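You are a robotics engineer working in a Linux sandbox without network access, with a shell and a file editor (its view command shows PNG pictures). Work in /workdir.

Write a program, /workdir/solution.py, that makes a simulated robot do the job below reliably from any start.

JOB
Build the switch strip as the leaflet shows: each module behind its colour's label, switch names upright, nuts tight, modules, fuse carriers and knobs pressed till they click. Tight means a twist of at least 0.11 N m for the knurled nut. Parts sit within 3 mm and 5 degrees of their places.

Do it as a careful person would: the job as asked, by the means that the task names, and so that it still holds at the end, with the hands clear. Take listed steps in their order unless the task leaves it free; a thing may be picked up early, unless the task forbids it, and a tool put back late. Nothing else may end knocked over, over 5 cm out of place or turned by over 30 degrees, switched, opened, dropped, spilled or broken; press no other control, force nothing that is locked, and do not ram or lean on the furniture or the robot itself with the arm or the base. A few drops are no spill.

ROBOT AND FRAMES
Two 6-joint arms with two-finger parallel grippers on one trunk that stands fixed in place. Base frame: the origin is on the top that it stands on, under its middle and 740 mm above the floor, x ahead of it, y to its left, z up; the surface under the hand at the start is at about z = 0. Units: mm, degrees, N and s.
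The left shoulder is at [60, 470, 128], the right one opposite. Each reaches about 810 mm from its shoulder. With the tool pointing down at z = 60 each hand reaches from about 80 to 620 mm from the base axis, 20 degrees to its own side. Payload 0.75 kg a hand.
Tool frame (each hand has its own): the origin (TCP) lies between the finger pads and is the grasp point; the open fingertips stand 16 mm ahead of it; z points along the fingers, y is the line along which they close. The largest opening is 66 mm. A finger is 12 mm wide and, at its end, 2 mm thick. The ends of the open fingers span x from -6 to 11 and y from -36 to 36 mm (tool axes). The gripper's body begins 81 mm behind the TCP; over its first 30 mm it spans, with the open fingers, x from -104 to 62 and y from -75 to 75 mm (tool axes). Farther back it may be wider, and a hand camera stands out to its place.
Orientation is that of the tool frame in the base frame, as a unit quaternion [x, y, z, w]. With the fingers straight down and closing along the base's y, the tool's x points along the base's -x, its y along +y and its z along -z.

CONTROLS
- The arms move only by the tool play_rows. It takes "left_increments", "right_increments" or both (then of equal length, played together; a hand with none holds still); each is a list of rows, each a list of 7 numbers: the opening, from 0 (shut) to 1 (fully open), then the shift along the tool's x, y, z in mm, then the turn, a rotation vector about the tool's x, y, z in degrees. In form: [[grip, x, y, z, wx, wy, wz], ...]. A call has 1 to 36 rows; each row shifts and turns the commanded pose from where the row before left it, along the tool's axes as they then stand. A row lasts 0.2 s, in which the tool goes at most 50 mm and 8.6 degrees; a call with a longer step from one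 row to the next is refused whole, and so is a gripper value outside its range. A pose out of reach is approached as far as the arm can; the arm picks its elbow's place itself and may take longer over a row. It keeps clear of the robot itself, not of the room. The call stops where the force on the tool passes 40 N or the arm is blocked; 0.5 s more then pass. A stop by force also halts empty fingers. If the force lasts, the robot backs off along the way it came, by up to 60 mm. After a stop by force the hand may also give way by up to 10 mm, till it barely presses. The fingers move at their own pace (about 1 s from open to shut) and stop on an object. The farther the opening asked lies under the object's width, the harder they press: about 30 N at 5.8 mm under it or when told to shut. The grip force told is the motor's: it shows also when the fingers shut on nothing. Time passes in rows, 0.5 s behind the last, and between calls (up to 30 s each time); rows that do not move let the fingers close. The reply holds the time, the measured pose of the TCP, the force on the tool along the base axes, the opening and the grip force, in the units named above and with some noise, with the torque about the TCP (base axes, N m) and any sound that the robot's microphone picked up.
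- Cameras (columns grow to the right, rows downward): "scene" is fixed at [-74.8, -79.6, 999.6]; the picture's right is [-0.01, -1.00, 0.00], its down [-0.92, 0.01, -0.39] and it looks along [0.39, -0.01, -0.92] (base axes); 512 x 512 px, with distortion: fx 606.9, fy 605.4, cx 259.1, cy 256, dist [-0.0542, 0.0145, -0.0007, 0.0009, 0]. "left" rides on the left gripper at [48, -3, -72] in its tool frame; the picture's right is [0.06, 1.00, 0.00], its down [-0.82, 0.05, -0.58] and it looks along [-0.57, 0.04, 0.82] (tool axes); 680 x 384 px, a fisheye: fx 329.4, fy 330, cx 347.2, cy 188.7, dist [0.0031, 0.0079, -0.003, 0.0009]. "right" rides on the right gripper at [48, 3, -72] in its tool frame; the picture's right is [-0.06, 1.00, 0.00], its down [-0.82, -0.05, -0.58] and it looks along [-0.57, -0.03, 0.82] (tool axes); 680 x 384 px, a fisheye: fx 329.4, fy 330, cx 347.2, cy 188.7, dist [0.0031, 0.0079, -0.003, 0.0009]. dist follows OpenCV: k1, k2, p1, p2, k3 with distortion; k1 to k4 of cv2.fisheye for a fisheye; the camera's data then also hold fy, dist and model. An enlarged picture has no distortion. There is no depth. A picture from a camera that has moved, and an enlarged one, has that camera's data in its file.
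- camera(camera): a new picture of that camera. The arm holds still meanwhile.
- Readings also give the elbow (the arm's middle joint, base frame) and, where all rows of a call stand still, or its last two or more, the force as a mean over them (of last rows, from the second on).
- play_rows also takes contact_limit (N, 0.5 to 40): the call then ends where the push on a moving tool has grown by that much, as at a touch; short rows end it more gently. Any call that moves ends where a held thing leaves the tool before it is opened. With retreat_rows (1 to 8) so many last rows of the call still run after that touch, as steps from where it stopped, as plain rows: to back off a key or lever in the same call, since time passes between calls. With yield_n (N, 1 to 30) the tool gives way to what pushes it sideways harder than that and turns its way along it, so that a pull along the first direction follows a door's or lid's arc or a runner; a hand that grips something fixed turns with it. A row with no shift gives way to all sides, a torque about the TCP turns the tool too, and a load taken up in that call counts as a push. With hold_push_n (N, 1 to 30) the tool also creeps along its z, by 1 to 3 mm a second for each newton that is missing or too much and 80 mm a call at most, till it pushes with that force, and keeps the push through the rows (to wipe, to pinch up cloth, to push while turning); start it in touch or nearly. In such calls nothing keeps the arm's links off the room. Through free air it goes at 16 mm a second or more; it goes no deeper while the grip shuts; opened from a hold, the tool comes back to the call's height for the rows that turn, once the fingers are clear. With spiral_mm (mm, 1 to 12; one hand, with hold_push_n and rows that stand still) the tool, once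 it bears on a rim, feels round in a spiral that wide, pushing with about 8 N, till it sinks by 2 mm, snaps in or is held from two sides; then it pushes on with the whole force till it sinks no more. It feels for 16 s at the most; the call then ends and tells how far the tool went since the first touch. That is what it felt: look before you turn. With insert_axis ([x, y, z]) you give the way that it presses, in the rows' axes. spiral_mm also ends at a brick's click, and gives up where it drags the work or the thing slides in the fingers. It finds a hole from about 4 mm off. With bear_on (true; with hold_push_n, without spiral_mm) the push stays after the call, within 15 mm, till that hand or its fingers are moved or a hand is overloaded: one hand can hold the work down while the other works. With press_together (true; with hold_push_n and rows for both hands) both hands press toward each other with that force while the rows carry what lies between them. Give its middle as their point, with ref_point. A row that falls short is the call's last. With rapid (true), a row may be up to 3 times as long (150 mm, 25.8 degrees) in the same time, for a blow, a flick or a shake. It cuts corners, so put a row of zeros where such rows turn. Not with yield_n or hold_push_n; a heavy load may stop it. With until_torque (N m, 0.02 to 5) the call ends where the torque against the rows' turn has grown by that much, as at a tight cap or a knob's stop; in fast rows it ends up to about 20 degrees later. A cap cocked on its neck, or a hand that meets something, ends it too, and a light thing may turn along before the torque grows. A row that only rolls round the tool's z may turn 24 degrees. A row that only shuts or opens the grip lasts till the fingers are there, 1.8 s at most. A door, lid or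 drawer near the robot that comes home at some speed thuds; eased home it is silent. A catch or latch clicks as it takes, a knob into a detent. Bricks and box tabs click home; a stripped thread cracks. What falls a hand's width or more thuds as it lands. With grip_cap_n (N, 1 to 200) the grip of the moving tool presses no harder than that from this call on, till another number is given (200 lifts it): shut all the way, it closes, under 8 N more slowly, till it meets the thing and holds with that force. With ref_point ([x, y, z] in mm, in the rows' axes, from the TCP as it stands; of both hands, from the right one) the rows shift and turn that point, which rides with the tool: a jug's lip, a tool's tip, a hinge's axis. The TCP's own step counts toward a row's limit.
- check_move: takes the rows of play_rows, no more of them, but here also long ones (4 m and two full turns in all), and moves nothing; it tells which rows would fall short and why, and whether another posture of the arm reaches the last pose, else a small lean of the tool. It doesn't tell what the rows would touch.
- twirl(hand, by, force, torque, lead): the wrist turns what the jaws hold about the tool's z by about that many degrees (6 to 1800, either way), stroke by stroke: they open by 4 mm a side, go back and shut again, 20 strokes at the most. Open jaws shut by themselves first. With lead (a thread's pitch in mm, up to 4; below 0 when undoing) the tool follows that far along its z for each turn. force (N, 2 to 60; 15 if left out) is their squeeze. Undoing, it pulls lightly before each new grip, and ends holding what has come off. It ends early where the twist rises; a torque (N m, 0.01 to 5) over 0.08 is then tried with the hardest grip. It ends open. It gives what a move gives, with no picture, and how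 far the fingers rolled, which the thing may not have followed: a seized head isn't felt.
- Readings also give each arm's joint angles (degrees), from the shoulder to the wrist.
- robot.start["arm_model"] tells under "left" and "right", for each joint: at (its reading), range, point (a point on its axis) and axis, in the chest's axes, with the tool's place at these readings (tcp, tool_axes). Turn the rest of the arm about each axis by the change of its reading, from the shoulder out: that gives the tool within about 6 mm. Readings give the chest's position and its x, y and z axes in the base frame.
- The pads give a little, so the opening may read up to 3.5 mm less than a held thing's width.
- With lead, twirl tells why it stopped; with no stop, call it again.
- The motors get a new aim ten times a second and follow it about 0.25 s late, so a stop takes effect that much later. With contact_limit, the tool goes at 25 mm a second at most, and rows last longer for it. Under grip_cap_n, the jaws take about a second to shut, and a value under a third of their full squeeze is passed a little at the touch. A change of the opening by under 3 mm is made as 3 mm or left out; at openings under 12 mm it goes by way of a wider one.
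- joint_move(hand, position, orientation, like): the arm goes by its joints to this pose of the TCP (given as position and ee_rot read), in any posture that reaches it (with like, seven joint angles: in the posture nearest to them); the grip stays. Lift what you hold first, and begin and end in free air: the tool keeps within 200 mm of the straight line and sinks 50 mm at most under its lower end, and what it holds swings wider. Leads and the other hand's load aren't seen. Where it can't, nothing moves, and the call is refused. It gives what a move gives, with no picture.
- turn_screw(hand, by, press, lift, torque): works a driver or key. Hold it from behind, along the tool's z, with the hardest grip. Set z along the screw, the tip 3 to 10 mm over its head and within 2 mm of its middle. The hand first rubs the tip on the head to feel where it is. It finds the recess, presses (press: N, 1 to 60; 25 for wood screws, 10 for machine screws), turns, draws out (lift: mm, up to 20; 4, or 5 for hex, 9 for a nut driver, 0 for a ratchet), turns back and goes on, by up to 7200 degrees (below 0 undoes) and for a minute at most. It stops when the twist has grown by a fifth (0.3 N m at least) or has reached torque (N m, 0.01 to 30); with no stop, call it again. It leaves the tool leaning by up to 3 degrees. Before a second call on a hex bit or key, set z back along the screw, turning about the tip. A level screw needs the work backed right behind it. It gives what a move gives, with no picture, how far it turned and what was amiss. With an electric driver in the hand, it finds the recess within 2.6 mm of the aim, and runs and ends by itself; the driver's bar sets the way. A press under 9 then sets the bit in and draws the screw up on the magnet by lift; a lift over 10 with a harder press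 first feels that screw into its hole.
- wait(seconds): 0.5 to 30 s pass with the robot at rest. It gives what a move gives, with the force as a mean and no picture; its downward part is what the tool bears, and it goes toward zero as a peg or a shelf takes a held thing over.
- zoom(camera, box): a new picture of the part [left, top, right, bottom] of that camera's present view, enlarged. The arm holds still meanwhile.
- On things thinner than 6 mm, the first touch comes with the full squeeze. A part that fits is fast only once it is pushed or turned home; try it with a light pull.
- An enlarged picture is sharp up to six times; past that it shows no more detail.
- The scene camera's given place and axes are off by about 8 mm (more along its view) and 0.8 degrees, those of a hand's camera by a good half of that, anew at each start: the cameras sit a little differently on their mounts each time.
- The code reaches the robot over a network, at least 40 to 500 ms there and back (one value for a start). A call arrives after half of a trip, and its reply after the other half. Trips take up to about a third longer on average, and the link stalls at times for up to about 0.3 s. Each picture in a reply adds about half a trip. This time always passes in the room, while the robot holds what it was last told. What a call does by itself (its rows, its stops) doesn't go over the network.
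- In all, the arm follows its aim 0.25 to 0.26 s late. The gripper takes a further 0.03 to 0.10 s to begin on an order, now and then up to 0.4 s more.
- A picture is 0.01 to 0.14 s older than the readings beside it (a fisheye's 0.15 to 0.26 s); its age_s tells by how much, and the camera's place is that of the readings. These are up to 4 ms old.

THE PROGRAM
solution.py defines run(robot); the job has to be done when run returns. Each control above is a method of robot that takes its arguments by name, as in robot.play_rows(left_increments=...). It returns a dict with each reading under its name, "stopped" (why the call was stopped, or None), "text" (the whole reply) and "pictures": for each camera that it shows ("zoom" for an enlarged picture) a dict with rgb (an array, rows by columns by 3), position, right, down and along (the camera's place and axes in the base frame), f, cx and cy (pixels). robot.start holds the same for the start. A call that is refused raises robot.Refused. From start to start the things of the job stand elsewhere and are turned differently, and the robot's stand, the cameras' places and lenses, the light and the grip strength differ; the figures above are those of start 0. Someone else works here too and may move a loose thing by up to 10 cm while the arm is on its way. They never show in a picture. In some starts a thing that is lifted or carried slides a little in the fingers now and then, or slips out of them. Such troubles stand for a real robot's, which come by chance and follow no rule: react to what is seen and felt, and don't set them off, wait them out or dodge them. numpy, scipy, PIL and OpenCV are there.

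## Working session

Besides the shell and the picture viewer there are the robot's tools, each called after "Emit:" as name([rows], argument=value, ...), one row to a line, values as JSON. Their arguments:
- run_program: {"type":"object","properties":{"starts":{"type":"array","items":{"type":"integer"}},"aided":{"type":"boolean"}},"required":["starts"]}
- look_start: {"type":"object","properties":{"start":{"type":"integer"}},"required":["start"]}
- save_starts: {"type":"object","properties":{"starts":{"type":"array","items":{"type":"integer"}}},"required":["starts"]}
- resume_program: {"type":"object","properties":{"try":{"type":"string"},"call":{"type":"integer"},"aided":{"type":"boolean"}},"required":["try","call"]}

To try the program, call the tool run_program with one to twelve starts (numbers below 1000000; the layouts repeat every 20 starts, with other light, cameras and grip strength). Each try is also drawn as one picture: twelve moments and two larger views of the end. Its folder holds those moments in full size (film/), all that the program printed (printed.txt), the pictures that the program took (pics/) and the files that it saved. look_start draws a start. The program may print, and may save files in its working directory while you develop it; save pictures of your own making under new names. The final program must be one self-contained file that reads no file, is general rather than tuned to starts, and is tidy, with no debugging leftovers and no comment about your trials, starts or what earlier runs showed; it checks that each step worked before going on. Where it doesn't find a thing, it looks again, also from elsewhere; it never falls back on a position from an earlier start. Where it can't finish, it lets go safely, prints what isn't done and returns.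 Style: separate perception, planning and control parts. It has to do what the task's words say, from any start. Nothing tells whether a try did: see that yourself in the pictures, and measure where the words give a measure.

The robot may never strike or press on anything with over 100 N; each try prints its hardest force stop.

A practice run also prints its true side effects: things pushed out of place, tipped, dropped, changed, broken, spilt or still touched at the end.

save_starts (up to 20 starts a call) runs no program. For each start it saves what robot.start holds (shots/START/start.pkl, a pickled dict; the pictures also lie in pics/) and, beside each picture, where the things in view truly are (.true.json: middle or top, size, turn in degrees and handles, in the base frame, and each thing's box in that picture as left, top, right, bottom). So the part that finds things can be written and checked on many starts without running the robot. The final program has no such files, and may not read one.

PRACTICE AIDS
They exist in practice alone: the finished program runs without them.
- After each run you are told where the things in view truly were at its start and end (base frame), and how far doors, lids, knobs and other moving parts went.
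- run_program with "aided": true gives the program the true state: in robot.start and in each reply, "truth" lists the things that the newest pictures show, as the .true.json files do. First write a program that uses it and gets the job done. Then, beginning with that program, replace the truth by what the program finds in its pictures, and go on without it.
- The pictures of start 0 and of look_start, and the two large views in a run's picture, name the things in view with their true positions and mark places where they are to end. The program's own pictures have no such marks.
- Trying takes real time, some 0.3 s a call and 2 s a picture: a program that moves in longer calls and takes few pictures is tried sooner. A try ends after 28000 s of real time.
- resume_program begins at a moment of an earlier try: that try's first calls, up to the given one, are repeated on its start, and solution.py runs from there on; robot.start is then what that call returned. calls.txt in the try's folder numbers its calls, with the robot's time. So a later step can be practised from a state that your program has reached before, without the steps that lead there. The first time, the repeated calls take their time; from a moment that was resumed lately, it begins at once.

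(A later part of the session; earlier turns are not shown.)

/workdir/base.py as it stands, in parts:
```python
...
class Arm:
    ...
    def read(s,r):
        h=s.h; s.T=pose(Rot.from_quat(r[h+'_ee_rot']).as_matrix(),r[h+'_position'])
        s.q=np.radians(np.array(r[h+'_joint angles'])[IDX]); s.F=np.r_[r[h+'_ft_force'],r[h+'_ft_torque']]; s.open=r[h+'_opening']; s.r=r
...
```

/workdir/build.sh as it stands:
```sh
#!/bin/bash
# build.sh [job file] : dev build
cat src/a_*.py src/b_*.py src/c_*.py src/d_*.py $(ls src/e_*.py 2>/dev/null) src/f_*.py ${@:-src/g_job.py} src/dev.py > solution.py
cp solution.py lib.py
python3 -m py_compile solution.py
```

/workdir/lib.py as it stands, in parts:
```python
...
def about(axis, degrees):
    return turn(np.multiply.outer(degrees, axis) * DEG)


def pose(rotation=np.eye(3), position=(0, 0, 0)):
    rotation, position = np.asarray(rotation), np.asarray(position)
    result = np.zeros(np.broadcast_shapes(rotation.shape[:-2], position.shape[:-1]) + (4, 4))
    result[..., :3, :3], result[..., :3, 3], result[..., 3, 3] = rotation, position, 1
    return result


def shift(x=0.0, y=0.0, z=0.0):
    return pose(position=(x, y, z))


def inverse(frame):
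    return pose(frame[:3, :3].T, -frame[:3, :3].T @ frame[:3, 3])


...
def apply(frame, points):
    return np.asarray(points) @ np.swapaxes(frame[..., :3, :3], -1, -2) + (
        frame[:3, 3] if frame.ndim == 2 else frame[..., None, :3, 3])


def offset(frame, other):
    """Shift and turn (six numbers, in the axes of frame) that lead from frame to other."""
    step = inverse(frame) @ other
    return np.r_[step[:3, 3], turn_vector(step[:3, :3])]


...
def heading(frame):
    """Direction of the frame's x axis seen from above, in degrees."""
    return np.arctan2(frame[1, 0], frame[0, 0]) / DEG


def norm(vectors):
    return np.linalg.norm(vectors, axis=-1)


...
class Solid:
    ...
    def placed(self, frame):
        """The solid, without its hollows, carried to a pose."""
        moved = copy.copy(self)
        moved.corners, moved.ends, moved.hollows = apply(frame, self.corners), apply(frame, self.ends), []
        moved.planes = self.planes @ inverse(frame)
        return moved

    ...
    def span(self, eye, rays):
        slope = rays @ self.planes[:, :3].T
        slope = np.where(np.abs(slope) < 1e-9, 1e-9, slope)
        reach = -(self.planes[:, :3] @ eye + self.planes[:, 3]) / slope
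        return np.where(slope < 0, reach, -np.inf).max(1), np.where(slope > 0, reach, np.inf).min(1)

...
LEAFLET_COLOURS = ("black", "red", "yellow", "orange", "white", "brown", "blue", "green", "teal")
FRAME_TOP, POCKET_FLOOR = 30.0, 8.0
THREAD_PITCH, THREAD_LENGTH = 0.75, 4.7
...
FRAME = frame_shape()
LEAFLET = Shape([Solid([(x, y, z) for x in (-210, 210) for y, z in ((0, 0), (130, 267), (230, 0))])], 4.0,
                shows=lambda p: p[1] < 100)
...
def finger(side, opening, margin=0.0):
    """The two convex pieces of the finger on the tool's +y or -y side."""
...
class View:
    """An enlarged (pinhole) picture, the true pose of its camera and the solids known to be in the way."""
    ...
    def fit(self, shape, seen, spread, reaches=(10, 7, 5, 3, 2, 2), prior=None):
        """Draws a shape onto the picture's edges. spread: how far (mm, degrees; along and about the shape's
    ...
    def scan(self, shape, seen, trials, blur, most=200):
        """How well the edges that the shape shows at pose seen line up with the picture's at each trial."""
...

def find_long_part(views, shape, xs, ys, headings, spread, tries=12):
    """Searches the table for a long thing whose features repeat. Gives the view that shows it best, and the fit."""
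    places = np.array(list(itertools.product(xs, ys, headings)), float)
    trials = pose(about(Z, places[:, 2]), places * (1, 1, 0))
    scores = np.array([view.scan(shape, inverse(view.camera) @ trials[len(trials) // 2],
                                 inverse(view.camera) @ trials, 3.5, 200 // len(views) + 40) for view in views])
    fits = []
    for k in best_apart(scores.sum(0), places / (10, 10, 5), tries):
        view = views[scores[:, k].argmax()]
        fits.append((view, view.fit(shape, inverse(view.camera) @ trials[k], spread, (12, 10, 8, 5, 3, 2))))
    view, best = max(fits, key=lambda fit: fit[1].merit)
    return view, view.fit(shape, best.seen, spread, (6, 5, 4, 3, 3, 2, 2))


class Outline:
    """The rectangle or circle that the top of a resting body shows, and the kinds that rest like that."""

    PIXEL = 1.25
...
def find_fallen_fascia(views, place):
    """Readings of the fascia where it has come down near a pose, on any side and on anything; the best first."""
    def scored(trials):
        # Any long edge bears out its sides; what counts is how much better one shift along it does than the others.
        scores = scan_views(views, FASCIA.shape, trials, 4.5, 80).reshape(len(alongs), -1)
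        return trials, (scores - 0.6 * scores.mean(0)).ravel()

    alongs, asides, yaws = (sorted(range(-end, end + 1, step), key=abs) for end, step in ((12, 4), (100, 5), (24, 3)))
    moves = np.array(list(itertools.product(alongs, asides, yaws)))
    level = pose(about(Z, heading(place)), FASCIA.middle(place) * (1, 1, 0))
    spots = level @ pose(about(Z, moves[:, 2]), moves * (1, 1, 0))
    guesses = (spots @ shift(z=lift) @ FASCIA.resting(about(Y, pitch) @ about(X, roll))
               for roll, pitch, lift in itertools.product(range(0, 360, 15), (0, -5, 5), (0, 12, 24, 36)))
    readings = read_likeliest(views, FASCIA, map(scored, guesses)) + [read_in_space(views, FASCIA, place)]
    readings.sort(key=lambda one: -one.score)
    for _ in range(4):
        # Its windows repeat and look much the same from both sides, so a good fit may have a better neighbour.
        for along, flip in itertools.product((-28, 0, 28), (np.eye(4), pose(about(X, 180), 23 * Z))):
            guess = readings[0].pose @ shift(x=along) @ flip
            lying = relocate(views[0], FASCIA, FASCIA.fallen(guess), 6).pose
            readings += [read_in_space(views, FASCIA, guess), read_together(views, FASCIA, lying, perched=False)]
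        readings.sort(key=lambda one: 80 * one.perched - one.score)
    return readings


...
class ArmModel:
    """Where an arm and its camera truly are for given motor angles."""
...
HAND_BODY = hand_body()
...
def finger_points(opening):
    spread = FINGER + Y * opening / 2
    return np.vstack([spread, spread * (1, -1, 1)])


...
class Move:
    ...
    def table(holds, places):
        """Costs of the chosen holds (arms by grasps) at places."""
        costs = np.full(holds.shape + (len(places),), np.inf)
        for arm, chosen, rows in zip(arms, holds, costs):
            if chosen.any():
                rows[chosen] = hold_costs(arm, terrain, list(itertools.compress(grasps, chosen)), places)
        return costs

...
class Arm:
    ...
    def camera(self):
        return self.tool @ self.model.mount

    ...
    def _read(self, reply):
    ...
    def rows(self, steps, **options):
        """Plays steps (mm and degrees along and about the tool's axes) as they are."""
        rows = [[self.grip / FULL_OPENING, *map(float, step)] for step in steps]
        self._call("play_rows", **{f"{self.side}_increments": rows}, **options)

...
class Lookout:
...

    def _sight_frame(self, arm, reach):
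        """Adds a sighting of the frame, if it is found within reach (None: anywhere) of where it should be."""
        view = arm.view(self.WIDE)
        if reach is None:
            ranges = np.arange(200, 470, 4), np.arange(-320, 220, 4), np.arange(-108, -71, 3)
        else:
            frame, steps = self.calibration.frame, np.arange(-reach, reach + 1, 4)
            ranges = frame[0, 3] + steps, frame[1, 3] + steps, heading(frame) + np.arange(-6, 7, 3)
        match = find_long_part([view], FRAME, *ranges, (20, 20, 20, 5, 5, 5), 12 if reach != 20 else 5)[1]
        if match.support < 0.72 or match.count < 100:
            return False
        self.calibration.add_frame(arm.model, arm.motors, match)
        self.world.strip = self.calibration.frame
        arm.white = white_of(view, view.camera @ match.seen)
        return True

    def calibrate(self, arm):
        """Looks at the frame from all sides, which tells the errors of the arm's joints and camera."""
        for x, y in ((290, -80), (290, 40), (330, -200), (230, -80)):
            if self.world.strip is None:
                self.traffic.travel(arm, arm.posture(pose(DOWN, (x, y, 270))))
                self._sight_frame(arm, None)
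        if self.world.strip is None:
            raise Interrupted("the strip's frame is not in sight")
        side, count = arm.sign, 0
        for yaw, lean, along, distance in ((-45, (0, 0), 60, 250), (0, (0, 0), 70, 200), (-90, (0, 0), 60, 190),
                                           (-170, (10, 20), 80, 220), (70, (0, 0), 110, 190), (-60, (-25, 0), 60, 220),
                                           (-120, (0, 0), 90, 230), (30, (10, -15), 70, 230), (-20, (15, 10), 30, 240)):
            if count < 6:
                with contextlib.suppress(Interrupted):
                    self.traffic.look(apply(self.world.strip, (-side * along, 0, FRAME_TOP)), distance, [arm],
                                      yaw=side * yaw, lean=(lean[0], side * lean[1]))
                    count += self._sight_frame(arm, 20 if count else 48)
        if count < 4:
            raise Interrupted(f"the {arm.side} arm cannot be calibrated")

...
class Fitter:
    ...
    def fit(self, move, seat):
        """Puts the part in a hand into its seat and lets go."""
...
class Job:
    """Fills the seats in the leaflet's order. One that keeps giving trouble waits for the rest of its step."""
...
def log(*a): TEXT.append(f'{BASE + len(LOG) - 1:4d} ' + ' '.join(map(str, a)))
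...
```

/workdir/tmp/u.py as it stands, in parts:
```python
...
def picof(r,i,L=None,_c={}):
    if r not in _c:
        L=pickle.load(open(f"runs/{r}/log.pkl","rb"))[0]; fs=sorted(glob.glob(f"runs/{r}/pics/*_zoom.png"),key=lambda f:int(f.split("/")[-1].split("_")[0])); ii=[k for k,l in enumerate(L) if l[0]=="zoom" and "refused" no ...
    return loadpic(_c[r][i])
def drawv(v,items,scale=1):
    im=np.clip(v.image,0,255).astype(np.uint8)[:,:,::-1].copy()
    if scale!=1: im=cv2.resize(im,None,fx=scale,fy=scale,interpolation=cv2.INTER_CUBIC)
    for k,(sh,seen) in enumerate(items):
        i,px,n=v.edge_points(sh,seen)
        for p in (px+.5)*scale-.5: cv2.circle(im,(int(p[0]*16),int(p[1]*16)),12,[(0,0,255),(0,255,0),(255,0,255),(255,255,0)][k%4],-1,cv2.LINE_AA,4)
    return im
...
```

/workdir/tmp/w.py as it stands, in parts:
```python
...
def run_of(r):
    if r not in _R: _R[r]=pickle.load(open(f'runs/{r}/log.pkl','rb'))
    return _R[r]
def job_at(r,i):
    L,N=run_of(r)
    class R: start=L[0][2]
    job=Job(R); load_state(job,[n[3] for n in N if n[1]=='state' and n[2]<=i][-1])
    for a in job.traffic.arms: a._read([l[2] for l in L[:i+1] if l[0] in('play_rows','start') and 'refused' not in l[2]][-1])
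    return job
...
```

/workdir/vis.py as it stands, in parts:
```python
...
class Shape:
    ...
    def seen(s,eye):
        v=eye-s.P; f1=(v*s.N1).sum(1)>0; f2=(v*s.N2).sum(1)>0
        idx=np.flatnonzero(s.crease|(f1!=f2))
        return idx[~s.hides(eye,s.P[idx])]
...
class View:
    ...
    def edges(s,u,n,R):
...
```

```bash
cd /workdir && cat > tmp/c0.py <<'EOF'
import sys,time; sys.path.insert(0,'/workdir')
from tmp.w import *
def recal(r,draw=False):
    """replays the calibration sightings of a run"""
    L,N=run_of(r)
    class R: start=L[0][2]
    job=Job(R); lo=job.lookout; out=[]; ims=[]; count={'left':0,'right':0}
    orig=lo.calibration.add_frame
    for i in [k for k,l in enumerate(L) if l[0]=='zoom'][:40]:
        arm=[a for a in job.traffic.arms if a.side==L[i][1]['camera']][0]
        if count[arm.side]>=(7 if arm.side=='right' else 6): continue
        arm._read([l[2] for l in L[:i] if l[0]=='play_rows'][-1]); got={}
        def view(box,blockers=(),arm=arm,i=i):
            fingers=[p.placed(arm.tool) for s in(-1,1) for p in finger(s,arm.opening,1.0)]
            got['v']=View(picof(r,i),arm.camera,fingers,arm.white); return got['v']
        arm.view=view
        def add(model,motors,match):
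            got['m']=match; got['pre']=offset(lo.calibration.frame,got['v'].camera@match.seen)/U if lo.calibration.sightings else np.zeros(6); return orig(model,motors,match)
        lo.calibration.add_frame=add
        ok=lo._sight_frame(arm,None if job.world.strip is None else 20 if count[arm.side]>(arm.side=='right') else 48)
        count[arm.side]+=bool(ok)
        if 'm' in got:
            out.append((i,arm.side[0],got['m'].support,got['m'].count,got['pre'],got['v'],got['m']))
            if draw: ims.append(drawv(got['v'],[(FRAME,got['m'].seen)]))
        else: out.append((i,arm.side[0],0,0,np.zeros(6),got['v'],None))
    return job,out,ims
if __name__=='__main__':
    job,out,ims=recal('065_start228',True)
    for o in out:
        v,m=o[5:]
        alts=[v.fit(FRAME,m.seen@shift(x=d),(20,20,20,5,5,5),(6,5,4,3,3,2,2)) for d in(-28,28)]
        print(o[0],o[1],'%.2f'%o[2],o[3],o[4],' alts',['%.2f %d'%(a.support,a.count) for a in alts])
    for a in job.traffic.arms: print(a.model.errors/ArmModel.SPREAD)
    cv2.imwrite('tmp/side.png',cv2.resize(np.vstack([np.hstack(ims[7:10]),np.hstack(ims[10:13])]),None,fx=.7,fy=.7,interpolation=cv2.INTER_AREA))
EOF
python3 tmp/c0.py
```

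```text
3 r 0.98 794 [0. 0. 0. 0. 0. 0.]  alts ['0.73 800', '0.75 780']
5 r 0.99 624 [ 1.1 -0.9  0.6 -0.3 -0.1 -0. ]  alts ['0.83 548', '0.75 683']
7 r 0.98 658 [-0.2  2.5 -0.   0.2  0.  -0.1]  alts ['0.83 599', '0.75 708']
9 r 0.99 726 [-0.1 -0.3  0.2 -0.4 -0.   0. ]  alts ['0.73 706', '0.75 700']
11 r 0.99 526 [-0.4 -0.4 -0.  -0.2 -0.   0. ]  alts ['0.82 457', '0.75 587']
14 r 0.98 410 [0.5 0.5 0.1 0.  0.  0. ]  alts ['0.77 329', '0.69 489']
16 r 0.96 665 [-0.4 -0.2  0.7 -0.   0.   0.1]  alts ['0.73 651', '0.70 676']
19 l 0.74 596 [-28.1   9.2 -10.1   0.6   2.1   0.2]  alts ['0.68 665', '0.96 513']
21 l 0.73 693 [-0.2  4.   0.3 -0.  -0.6 -0.2]  alts ['0.70 700', '0.98 643']Traceback (most recent call last):
  File "/workdir/tmp/c0.py", line 31, in <module>
    alts=[v.fit(FRAME,m.seen@shift(x=d),(20,20,20,5,5,5),(6,5,4,3,3,2,2)) for d in(-28,28)]
                      ^^^^^^
AttributeError: 'NoneType' object has no attribute 'seen'
```

View /workdir/tmp/side.png

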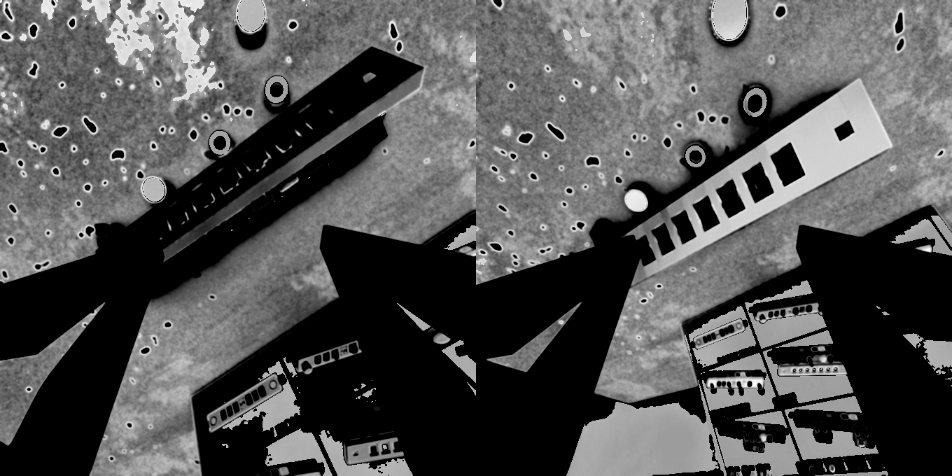

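```bash
cd /workdir && python3 - <<'EOF'
import sys; sys.path.insert(0,'/workdir')
from tmp.ed import *
sub(P,'''    view, best = max(fits, key=lambda fit: fit[1].merit)
    return view, view.fit(shape, best.seen, spread, (6, 5, 4, 3, 3, 2, 2))
''','''    view, best = max(fits, key=lambda fit: fit[1].merit)
    for _ in range(3):
        # A fit that is a whole pocket off still lies on most of the edges.
        best = max((view.fit(shape, best.seen @ shift(x=along), spread, (6, 5, 4, 3, 3, 2, 2))
                    for along in (0, -POCKET_PITCH, POCKET_PITCH)), key=lambda match: match.merit)
    return view, best
''')
sub(P,"itertools.product((-28, 0, 28), (np.eye(4), pose(about(X, 180), 23 * Z))):","itertools.product((0, -POCKET_PITCH, POCKET_PITCH), (pose(), pose(about(X, 180), 23 * Z))):")
sub(K,"FRAME_TOP, POCKET_FLOOR = 30.0, 8.0","FRAME_TOP, POCKET_FLOOR, POCKET_PITCH = 30.0, 8.0, 28.0")
EOF
./build.sh; cat > tmp/c1.py <<'EOF'
import sys,time; sys.path.insert(0,'/workdir')
from tmp.c0 import *
from multiprocessing import Pool
def one(r):
    try: job,out,_=recal(r)
    except Exception as e: return r+' '+repr(e)[:80]
    fl=[o for o in out if o[1]=='l'][0]
    alt=max(v.fit(FRAME,m.seen@shift(x=d),(20,20,20,5,5,5),(6,5,4,3,3,2,2)).support for *_,v,m in out if m for d in(-28,28))
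    N=run_of(r)[1]
    return '%s n%d min %.2f %.2f alt %.2f firstL %s later %.1f chi %s fas %s leaf %.2f'%(r,len(out),*sorted(o[2] for o in out)[:2],alt,fl[4][:3].round(),max(norm(o[4][:3]) for o in out if o is not fl),[round(float(np.abs(a.model.errors/ArmModel.SPREAD).max()),1) for a in job.traffic.arms],[round(n[2],2) for n in N if n[1]=='fascia'][:2],[n[2] for n in N if n[1]=='leaflet'][0])
rs=[f.split('/')[1] for p in sys.argv[1:] for f in sorted(glob.glob(f'runs/{p}*/log.pkl'))]
with Pool(2,maxtasksperchild=2) as p: print('\n'.join(p.map(one,rs,1)))
EOF
timeout 570 python3 tmp/c1.py 065 053 051 047 045
```

```text
065_start224 n13 min 0.94 0.95 alt 0.85 firstL [17. 10.  7.] later 5.3 chi [1.2, 0.7] fas [0.99, 0.98] leaf 1.00
065_start225 n13 min 0.93 0.95 alt 0.85 firstL [-10.  -8.   1.] later 8.0 chi [1.2, 1.9] fas [0.99, 0.98] leaf 1.00
065_start226 n13 min 0.96 0.97 alt 0.86 firstL [-7. 16.  6.] later 4.6 chi [1.4, 1.2] fas [0.98, 0.98] leaf 0.97
065_start227 n13 min 0.95 0.95 alt 0.85 firstL [-4.  1.  4.] later 8.7 chi [1.6, 1.2] fas [0.99, 0.99] leaf 1.00
065_start228 n13 min 0.95 0.96 alt 0.83 firstL [ -0.   9. -11.] later 2.5 chi [0.9, 0.9] fas [0.99] leaf 0.96
065_start229 n13 min 0.95 0.97 alt 0.84 firstL [-17.  -6. -10.] later 4.5 chi [1.5, 1.7] fas [0.99, 0.98] leaf 0.96
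065_start230 n13 min 0.96 0.96 alt 0.84 firstL [-9.  6. -1.] later 8.1 chi [1.2, 0.7] fas [0.99, 0.98] leaf 0.95
065_start231 n13 min 0.88 0.94 alt 0.85 firstL [ -7.  11. -11.] later 9.5 chi [1.6, 2.1] fas [0.99, 0.98] leaf 0.99
065_start232 n13 min 0.95 0.96 alt 0.86 firstL [-1.  2. -3.] later 5.0 chi [1.3, 1.1] fas [0.99, 0.98] leaf 0.98
065_start233 n13 min 0.94 0.95 alt 0.84 firstL [6. 5. 5.] later 3.8 chi [1.3, 0.6] fas [0.99, 0.99] leaf 0.99
065_start234 n13 min 0.90 0.96 alt 0.83 firstL [-2. 24. -3.] later 2.7 chi [1.7, 1.9] fas [0.99, 0.99] leaf 1.00
065_start235 n13 min 0.92 0.95 alt 0.85 firstL [ 9. -3.  4.] later 5.9 chi [1.4, 1.0] fas [0.99, 0.98] leaf 0.92
053_start212 n13 min 0.97 0.97 alt 0.86 firstL [-7. -3.  3.] later 4.7 chi [1.1, 1.0] fas [0.99, 0.98] leaf 1.00
053_start213 n13 min 0.95 0.97 alt 0.84 firstL [12.  6. -1.] later 3.4 chi [1.1, 1.1] fas [0.98, 0.99] leaf 1.00
053_start214 n13 min 0.95 0.95 alt 0.83 firstL [-8.  9. -3.] later 6.1 chi [1.6, 1.2] fas [0.99, 0.98] leaf 1.00
053_start215 n13 min 0.94 0.95 alt 0.87 firstL [19.  4. -1.] later 5.1 chi [1.4, 1.0] fas [0.99, 0.98] leaf 0.99
053_start216 n13 min 0.96 0.97 alt 0.86 firstL [-3.  9.  3.] later 3.0 chi [0.9, 1.4] fas [0.99, 0.98] leaf 0.95
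053_start217 n13 min 0.94 0.96 alt 0.87 firstL [-11.   2.  -8.] later 6.3 chi [0.7, 2.4] fas [0.99, 0.99] leaf 1.00
053_start218 n13 min 0.95 0.96 alt 0.85 firstL [ -9.  10. -12.] later 5.0 chi [1.2, 1.1] fas [0.99, 0.99] leaf 0.94
053_start219 n13 min 0.96 0.96 alt 0.85 firstL [-11. -14.   1.] later 6.1 chi [0.9, 0.8] fas [0.99, 0.98] leaf 0.97
053_start220 n13 min 0.97 0.97 alt 0.85 firstL [-25.  -4.  -4.] later 2.8 chi [1.0, 2.0] fas [0.99, 0.99] leaf 0.94
053_start221 n13 min 0.96 0.96 alt 0.85 firstL [-11.  17. -13.] later 6.5 chi [1.4, 1.2] fas [0.99, 0.99] leaf 0.95
053_start222 n13 min 0.95 0.96 alt 0.84 firstL [10. -5. 12.] later 6.7 chi [1.1, 1.5] fas [0.99, 0.98] leaf 1.00
053_start223 n13 min 0.94 0.96 alt 0.85 firstL [12. 13.  6.] later 5.0 chi [1.4, 1.0] fas [0.99, 0.99] leaf 0.93
051_start110 n13 min 0.95 0.96 alt 0.85 firstL [-8.  3. -7.] later 6.4 chi [1.4, 1.8] fas [0.99, 0.98] leaf 0.94
051_start111 n13 min 0.94 0.95 alt 0.84 firstL [ 2. -0. -5.] later 8.0 chi [1.3, 1.2] fas [0.99, 0.99] leaf 0.88
051_start113 n13 min 0.96 0.96 alt 0.84 firstL [12. -0. -1.] later 5.8 chi [1.0, 1.7] fas [0.99, 0.99] leaf 0.96
051_start114 n13 min 0.95 0.96 alt 0.84 firstL [-3. 18. -4.] later 4.6 chi [1.7, 1.2] fas [0.99, 0.98] leaf 1.00
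051_start115 n13 min 0.94 0.95 alt 0.85 firstL [13.  0. 10.] later 6.2 chi [1.4, 1.3] fas [0.99, 0.98] leaf 1.00
051_start118 n15 min 0.00 0.00 alt 0.85 firstL [0. 0. 0.] later 18.6 chi [1.1, 1.1] fas [0.99, 0.99] leaf 0.94
051_start128 n13 min 0.93 0.95 alt 0.85 firstL [-5. 13. -5.] later 4.9 chi [1.3, 1.2] fas [0.99, 0.99] leaf 0.95
051_start132 n13 min 0.93 0.95 alt 0.86 firstL [-12.   0. -10.] later 4.9 chi [1.3, 2.1] fas [0.99, 0.98] leaf 0.97
047_start100 n13 min 0.94 0.95 alt 0.86 firstL [-22.  -2.  -6.] later 8.6 chi [1.3, 1.9] fas [0.99, 0.99] leaf 0.95
047_start103 n13 min 0.95 0.96 alt 0.85 firstL [ 6. 12. 13.] later 8.3 chi [1.4, 1.3] fas [0.99, 0.99] leaf 0.99
047_start108 n13 min 0.93 0.95 alt 0.84 firstL [-4.  4. -2.] later 4.4 chi [1.3, 0.7] fas [0.99, 0.98] leaf 0.96
047_start109 n13 min 0.93 0.96 alt 0.83 firstL [ -9.   6. -18.] later 9.1 chi [1.2, 1.8] fas [0.99, 0.99] leaf 0.96
047_start112 n13 min 0.93 0.95 alt 0.87 firstL [-9. -2. -5.] later 3.1 chi [0.9, 1.3] fas [0.99] leaf 0.98
047_start116 n13 min 0.96 0.96 alt 0.86 firstL [-1.  9. -7.] later 2.4 chi [0.9, 0.9] fas [0.99, 0.99] leaf 0.94
047_start117 n13 min 0.95 0.96 alt 0.87 firstL [-11.   6.   6.] later 3.3 chi [0.9, 1.3] fas [0.99, 0.99] leaf 1.00
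047_start119 n13 min 0.96 0.96 alt 0.85 firstL [ -6. -12.  -5.] later 3.9 chi [1.2, 0.8] fas [0.99, 0.99] leaf 1.00
045_start101 n13 min 0.95 0.96 alt 0.85 firstL [-17.  12.  -7.] later 6.3 chi [0.7, 1.2] fas [0.99, 0.99] leaf 0.97
045_start102 n15 min 0.00 0.00 alt 0.85 firstL [0. 0. 0.] later 14.2 chi [1.5, 1.4] fas [0.99, 0.99] leaf 1.00
045_start104 n13 min 0.92 0.93 alt 0.85 firstL [21.  7.  4.] later 5.1 chi [1.2, 1.0] fas [0.99, 0.98] leaf 0.84
045_start105 n13 min 0.95 0.96 alt 0.85 firstL [-9. -3. -2.] later 3.9 chi [1.1, 1.3] fas [0.99, 0.98] leaf 1.00
045_start106 n13 min 0.96 0.96 alt 0.85 firstL [-0. 25.  2.] later 5.3 chi [1.3, 1.3] fas [0.99, 0.98] leaf 0.93
045_start107 n13 min 0.91 0.95 alt 0.85 firstL [-2.  1. -2.] later 5.2 chi [1.4, 1.0] fas [0.99, 0.99] leaf 0.94
```

```bash
cd /workdir && cat > tmp/c2.py <<'EOF'
import sys,time; sys.path.insert(0,'/workdir')
from tmp.c0 import *
ims=[]
for r in('051_start118','045_start102'):
    job,out,_=recal(r); L,N=run_of(r); arm=job.traffic.arms[1]
    for o in out:
        if o[1]!='l': continue
        v=o[5]; arm._read([l[2] for l in L[:o[0]] if l[0]=='play_rows'][-1])
        m=v.fit(FRAME,inverse(arm.camera)@job.world.strip,(20,20,20,5,5,5),(6,5,4,3,3,2,2))
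        print(r,o[0],'%.2f'%o[2],o[3],o[4],'true %.2f'%m.support,offset(job.world.strip,v.camera@m.seen)/U)
        if not o[6]: ims.append(drawv(v,[(FRAME,inverse(v.camera)@job.world.strip)]))
cv2.imwrite('tmp/side.png',cv2.resize(np.hstack(ims),None,fx=.5,fy=.5,interpolation=cv2.INTER_AREA))
EOF
python3 tmp/c2.py
```

```text
051_start118 29 0.00 0 [0. 0. 0. 0. 0. 0.] true 0.96 [-15.5   7.1 -13.8  -1.3   1.8   2.4]
051_start118 31 0.00 0 [0. 0. 0. 0. 0. 0.] true 0.97 [-15.    0.1 -14.6  -1.4   1.7   2.1]
051_start118 33 0.97 678 [ -8.5  10.2 -13.   -1.5   2.    1.6] true 0.97 [-12.3   6.  -13.   -1.5   2.    2.3]
051_start118 35 0.98 735 [ 5.8 -2.7  0.3  0.3 -0.1  0. ] true 0.98 [ 5.5 -2.8  0.3  0.3 -0.1  0. ]
051_start118 38 0.97 415 [-0.3 -0.9 -0.6 -0.   0.2 -0.1] true 0.97 [-0.9 -2.3 -0.6 -0.   0.2  0.2]
051_start118 40 0.97 574 [-0.2  0.1  0.1 -0.1 -0.1  0. ] true 0.97 [-0.6 -0.9  0.1 -0.1 -0.1  0.2]
051_start118 42 0.97 672 [-0.1 -0.2 -0.1 -0.2  0.1 -0.1] true 0.97 [-0.2 -0.7 -0.1 -0.2  0.1 -0. ]
051_start118 44 0.99 643 [ 0.5 -0.5 -0.  -0.2 -0.1  0. ] true 0.99 [ 0.4 -0.7 -0.  -0.2 -0.1  0.1]
045_start102 29 0.00 0 [0. 0. 0. 0. 0. 0.] true 0.97 [10.2  0.4 14.7 -3.3 -4.2  3.4]
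045_start102 31 0.00 0 [0. 0. 0. 0. 0. 0.] true 0.96 [ 3.3 -1.2 11.3 -3.5 -3.9  4. ]
045_start102 33 0.97 702 [ 2.5 -1.2 13.9 -4.  -4.4  4.5] true 0.97 [ 8.4  2.1 13.9 -4.  -4.4  4. ]
045_start102 35 0.98 631 [-6.1 -8.3 -3.7 -0.3  0.4  0.2] true 0.98 [-2.9 -6.3 -3.7 -0.3  0.4 -0.1]
045_start102 38 0.99 419 [-0.2  1.  -0.   0.1  0.1  0. ] true 0.99 [-0.   0.2 -0.   0.1  0.1  0.2]
045_start102 40 0.97 590 [ 0.  -0.1  0.2  0.   0.  -0. ] true 0.97 [ 0.3  0.2  0.2  0.   0.  -0.1]
045_start102 42 0.99 704 [-0.1 -0.1 -0.1 -0.1  0.  -0.1] true 0.99 [-0.1 -0.2 -0.1 -0.1  0.  -0. ]
045_start102 44 0.99 575 [-0.3 -0.5 -0.5 -0.2  0.1 -0. ] true 0.99 [-0.3 -0.5 -0.5 -0.2  0.1 -0. ]
```

```bash
cd /workdir && cat > tmp/c3.py <<'EOF'
import sys,time; sys.path.insert(0,'/workdir')
from tmp.w import *
from multiprocessing import Pool
def one(r):
    L,N=run_of(r); rng=np.random.default_rng(int(r[-3:])); res=[]
    zs=[k for k,l in enumerate(L) if l[0]=='zoom']; first=[zs[0],[k for k in zs if L[k][1]['camera']=='left'][0]]
    cp=[n[2] for n in N if n[1]=='state'][0]
    for i in first*4:
        job=job_at(r,cp); lo=job.lookout; strip=job.world.strip
        arm=[a for a in job.traffic.arms if a.side==L[i][1]['camera']][0]; arm._read([l[2] for l in L[:i] if l[0]=='play_rows'][-1])
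        truth=inverse(arm.camera)@strip
        arm.model.errors=arm.model.errors+1.3*rng.normal(size=18)*ArmModel.SPREAD
        fingers=[p.placed(arm.tool) for s in(-1,1) for p in finger(s,arm.opening,1.0)]
        v=View(picof(r,i),arm.camera,fingers); arm.view=lambda *a:v; got={}
        lo.calibration.level_guess=strip; lo.calibration.add_frame=lambda mo,mt,m:got.update(m=m)
        t=time.time(); lo._sight_frame(arm,None if arm.side=='right' else 48); t=time.time()-t
        res.append((arm.side[0],'none' if not got else 'ok' if norm(offset(truth,got['m'].seen)[:3])<4 else 'WRONG%.2f'%got['m'].support,t))
    return res
rs=[f.split('/')[1] for p in('065','053') for f in sorted(glob.glob(f'runs/{p}*/log.pkl'))]
with Pool(2,maxtasksperchild=2) as p: res=sum(p.map(one,rs,1),[])
import collections; print(sorted(collections.Counter(x[:2] for x in res).items()),np.mean([x[2] for x in res]))
EOF
timeout 570 python3 tmp/c3.py
```

```text
[(('l', 'WRONG0.90'), 1), (('l', 'WRONG0.93'), 1), (('l', 'none'), 34), (('l', 'ok'), 60), (('r', 'none'), 6), (('r', 'ok'), 90)] 1.4451154060661793
```

```bash
cd /workdir && python3 - <<'EOF'
import sys; sys.path.insert(0,'/workdir')
from tmp.ed import *
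span(P,"def find_long_part(","    scores = np.array([view.scan(shape",'''def find_long_part(views, shape, xs, ys, headings, spread, tries=12, heights=(0,)):
    """Searches the table for a long thing whose features repeat. Gives the view that shows it best, and the fit."""
    places = np.array(list(itertools.product(xs, ys, heights, headings)), float)
    trials = pose(about(Z, places[:, 3]), places[:, :3])
''')
sub(P,"places / (10, 10, 5), tries):","places / (10, 10, 10, 5), tries):")
sub(C,'''        match = find_long_part([view], FRAME, *ranges, (20, 20, 20, 5, 5, 5), 12 if reach != 20 else 5)[1]
        if match.support < 0.72''','''        # To an arm that is not yet calibrated, the frame may seem to stand above or below the table.
        search = (5,) if reach == 20 else (30, range(-24, 25, 12))
        match = find_long_part([view], FRAME, *ranges, (20, 20, 20, 5, 5, 5), *search)[1]
        if match.support < 0.8''')
sub(C,"heading(frame) + np.arange(-6, 7, 3)","heading(frame) + np.arange(-12, 13, 3)")
EOF
./build.sh; timeout 570 python3 tmp/c3.py
```

```text
[(('l', 'WRONG0.90'), 2), (('l', 'WRONG0.93'), 1), (('l', 'WRONG0.96'), 1), (('l', 'none'), 9), (('l', 'ok'), 83), (('r', 'ok'), 96)] 5.116279259324074
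```

```bash
cd /workdir && python3 - <<'EOF'
import sys; sys.path.insert(0,'/workdir')
from tmp.ed import *
span(C,"    def _sight_frame(self, arm, reach):","        if match.support < 0.8",'''    def _sight_frame(self, arm, is_first):
        """Adds a sighting of the frame. Tells whether the frame was found."""
        view, frame = arm.view(self.WIDE), self.world.strip
        # Before an arm's first sighting, the frame may seem to be far off, and above or below the table.
        reach, tries, heights = (64, 30, range(-24, 25, 12)) if is_first else (20, 5, (0,))
        if frame is None:
            ranges = np.arange(200, 470, 4), np.arange(-320, 220, 4), np.arange(-108, -71, 3)
        else:
            steps = np.arange(-reach, reach + 1, 4)
            ranges = frame[0, 3] + steps, frame[1, 3] + steps, heading(frame) + np.arange(-12, 13, 3)
        match = find_long_part([view], FRAME, *ranges, (20, 20, 20, 5, 5, 5), tries, heights)[1]
''')
sub(C,"self._sight_frame(arm, None)","self._sight_frame(arm, is_first=True)")
sub(C,"self._sight_frame(arm, 20 if count else 48)","self._sight_frame(arm, is_first=count == 0)")
import re
s=open('/workdir/tmp/c3.py').read()
s=s.replace("t=time.time(); lo._sight_frame(arm,None if arm.side=='right' else 48)","job.world.strip=None if arm.side=='right' else strip; t=time.time(); lo._sight_frame(arm,True)").replace("'WRONG%.2f'%got['m'].support","'WRONG%.2f %s'%(got['m'].support,offset(truth,got['m'].seen)/U)")
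open('/workdir/tmp/c3.py','w').write(s)
s=open('/workdir/tmp/c0.py').read()
s=s.replace("None if job.world.strip is None else 20 if count[arm.side]>(arm.side=='right') else 48","count[arm.side]<=(arm.side=='right')")
open('/workdir/tmp/c0.py','w').write(s)
EOF
./build.sh; timeout 578 python3 tmp/c3.py
```

```text
[(('l', 'WRONG0.90 [ 2.74279779e+01 -2.13909009e-01 -1.28259159e-01  2.21217175e-01\n  1.34422217e-02  3.14483214e-02]'), 1), (('l', 'WRONG0.90 [ 2.74332218e+01 -2.15469664e-01 -1.27007302e-01  2.25536372e-01\n  6.22245586e-03  2.59295572e-02]'), 1), (('l', 'WRONG0.93 [ 2.74299799e+01 -2.15087309e-01 -1.27469659e-01  2.17199427e-01\n  1.08315492e-02  3.05191412e-02]'), 1), (('l', 'WRONG0.96 [ 2.74210734e+01 -2.04670938e-01 -1.39200955e-01  2.08647440e-01\n  2.58109264e-02  4.28120878e-02]'), 1), (('l', 'none'), 8), (('l', 'ok'), 84), (('r', 'ok'), 96)] 5.222330595056216
```

```bash
cd /workdir && timeout 570 python3 tmp/c1.py 065 053 051 047 045 > tmp/c1.txt; awk '{print $2}' tmp/c1.txt | sort | uniq -c; sort -k4 -n tmp/c1.txt | head -4; grep -E "228|118|102" tmp/c1.txt
```

```text
     46 n13
065_start231 n13 min 0.88 0.94 alt 0.85 firstL [ -7.  11. -11.] later 9.5 chi [1.6, 2.1] fas [0.99, 0.98] leaf 0.99
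065_start234 n13 min 0.90 0.96 alt 0.83 firstL [-2. 24. -3.] later 2.7 chi [1.7, 1.9] fas [0.99, 0.99] leaf 1.00
045_start107 n13 min 0.91 0.95 alt 0.85 firstL [-2.  1. -2.] later 5.2 chi [1.4, 1.0] fas [0.99, 0.99] leaf 0.94
045_start104 n13 min 0.92 0.93 alt 0.85 firstL [21.  7.  4.] later 5.1 chi [1.2, 1.0] fas [0.99, 0.98] leaf 0.84
065_start228 n13 min 0.95 0.96 alt 0.83 firstL [ -0.   9. -11.] later 2.5 chi [0.9, 0.9] fas [0.99] leaf 0.96
051_start118 n13 min 0.95 0.96 alt 0.83 firstL [-12.  11. -14.] later 5.2 chi [1.1, 1.1] fas [0.99, 0.99] leaf 0.94
045_start102 n13 min 0.96 0.97 alt 0.85 firstL [ 4. -3. 15.] later 6.6 chi [1.5, 1.5] fas [0.99, 0.99] leaf 1.00
```

```bash
cd /workdir && cat > tmp/c4.py <<'EOF'
import sys,time; sys.path.insert(0,'/workdir')
from tmp.w import *
r='065_start233'; L,N=run_of(r); cps=[n[2] for n in N if n[1]=='state']; job=job_at(r,cps[-1]); w=job.world
print('leaflet',w.leaflet[:3,3],heading(w.leaflet),'mid',apply(w.leaflet,(0,115,133)),'strip',w.strip[:3,3],heading(w.strip))
solid=LEAFLET.solids[0].placed(w.leaflet); rows=[]
for i,l in enumerate(L):
    if l[0]=='play_rows' and 'refused' not in l[2]:
        for a in job.traffic.arms:
            if a.side+'_increments' in l[1]:
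                a._read(l[2]); p=apply(a.tool,np.vstack([HAND_BODY,finger_points(a.opening)]))
                rows.append(((p@solid.planes[:,:3].T+solid.planes[:,3]).max(1).min(),i,a.side))
print([(round(d),i,s[0]) for d,i,s in sorted(rows)[:12]])
EOF
python3 tmp/c4.py; grep -h -o '"name": "leaflet"[^}]*' shots/13/pics/*.true.json | head -2; grep -l leaflet shots/*/pics/*.true.json | head -3; grep -n fascia runs/065_start233/text.txt | cut -c1-160
```

```text
leaflet [ 523.1 -218.6   -0. ] -80.46991355106601 mid [ 636.5 -199.6  133. ] strip [348.2 -99.4   0. ] -90.1587956548747
[(22, 505, 'r'), (25, 504, 'r'), (26, 506, 'r'), (33, 501, 'r'), (33, 503, 'r'), (34, 507, 'r'), (47, 495, 'r'), (48, 494, 'r'), (48, 492, 'r'), (48, 493, 'r'), (54, 490, 'r'), (54, 288, 'l')]
139: 480 == brass fascia at +0 mm stage 3.1 r [ 408.3 -134.8    7.3] [ 433.3 -134.8    0. ] pitch 0 F [-9.6 -5.4 -3.8] op 65.9  
144: 500 == brass fascia at +0 mm fit 0.0 r [ 433.5 -133.9    7.4] [348.2 -99.4  30. ] pitch 0 F [ 2.9  1.9 -2.5] op 65.9  
```

View /workdir/runs/065_start233/film.png

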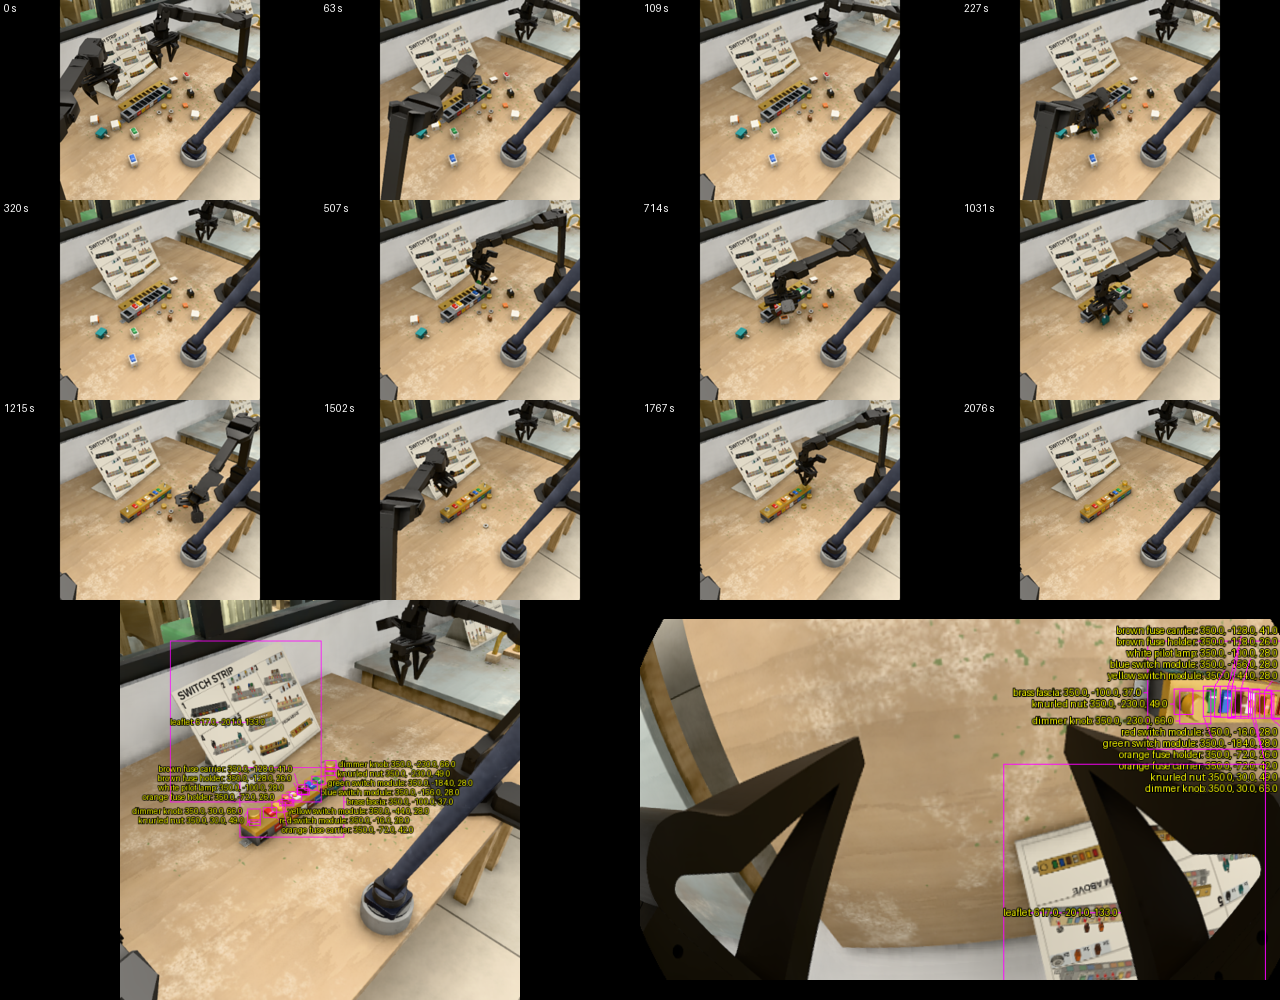

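```bash
cd /workdir && cp -r src tmp/src_066 && python3 final.py tmp/clean.py && python3 tmp/unused.py; wc -l tmp/clean.py; cat final.py; ls
```

```text
2447 lines
def run 2441
2446 tmp/clean.py
"""dev tool: writes the clean solution.py from src"""
import glob, re, sys
out = []
for f in sorted(glob.glob('/workdir/src/[a-g]_*.py')):
    text = open(f).read().rstrip('\n') + '\n'
    lines = [l for l in text.split('\n') if not re.match(r'\s+(note|say|trace|log|checkpoint|restore)\(', l)]
    out.append('\n'.join(lines).replace('[:LAST_STEP]', ''))
text = '\n\n'.join(out)
dest = sys.argv[1] if len(sys.argv) > 1 else '/workdir/solution.py'
open(dest, 'w').write(text)
compile(text, dest, 'exec')
for n, l in enumerate(text.split('\n'), 1):
    if len(l) > 120: print('long', n, len(l), l.strip()[:60])
    if re.search(r'truth|\bU\b|LAST_STEP|pickle|open\(', l): print('dev?', n, l.strip()[:80])
print(len(text.split('\n')), 'lines')
__pycache__
base.py
build.sh
dims.py
e0.py
e1.py
e2.py
e3.py
e4.py
e5.py
e6.py
e7.py
e8.py
e9.py
e_common.py
final.py
lib.py
mont.py
pics
runs
shots
solution.py
src
start0
tmp
vis.py
```

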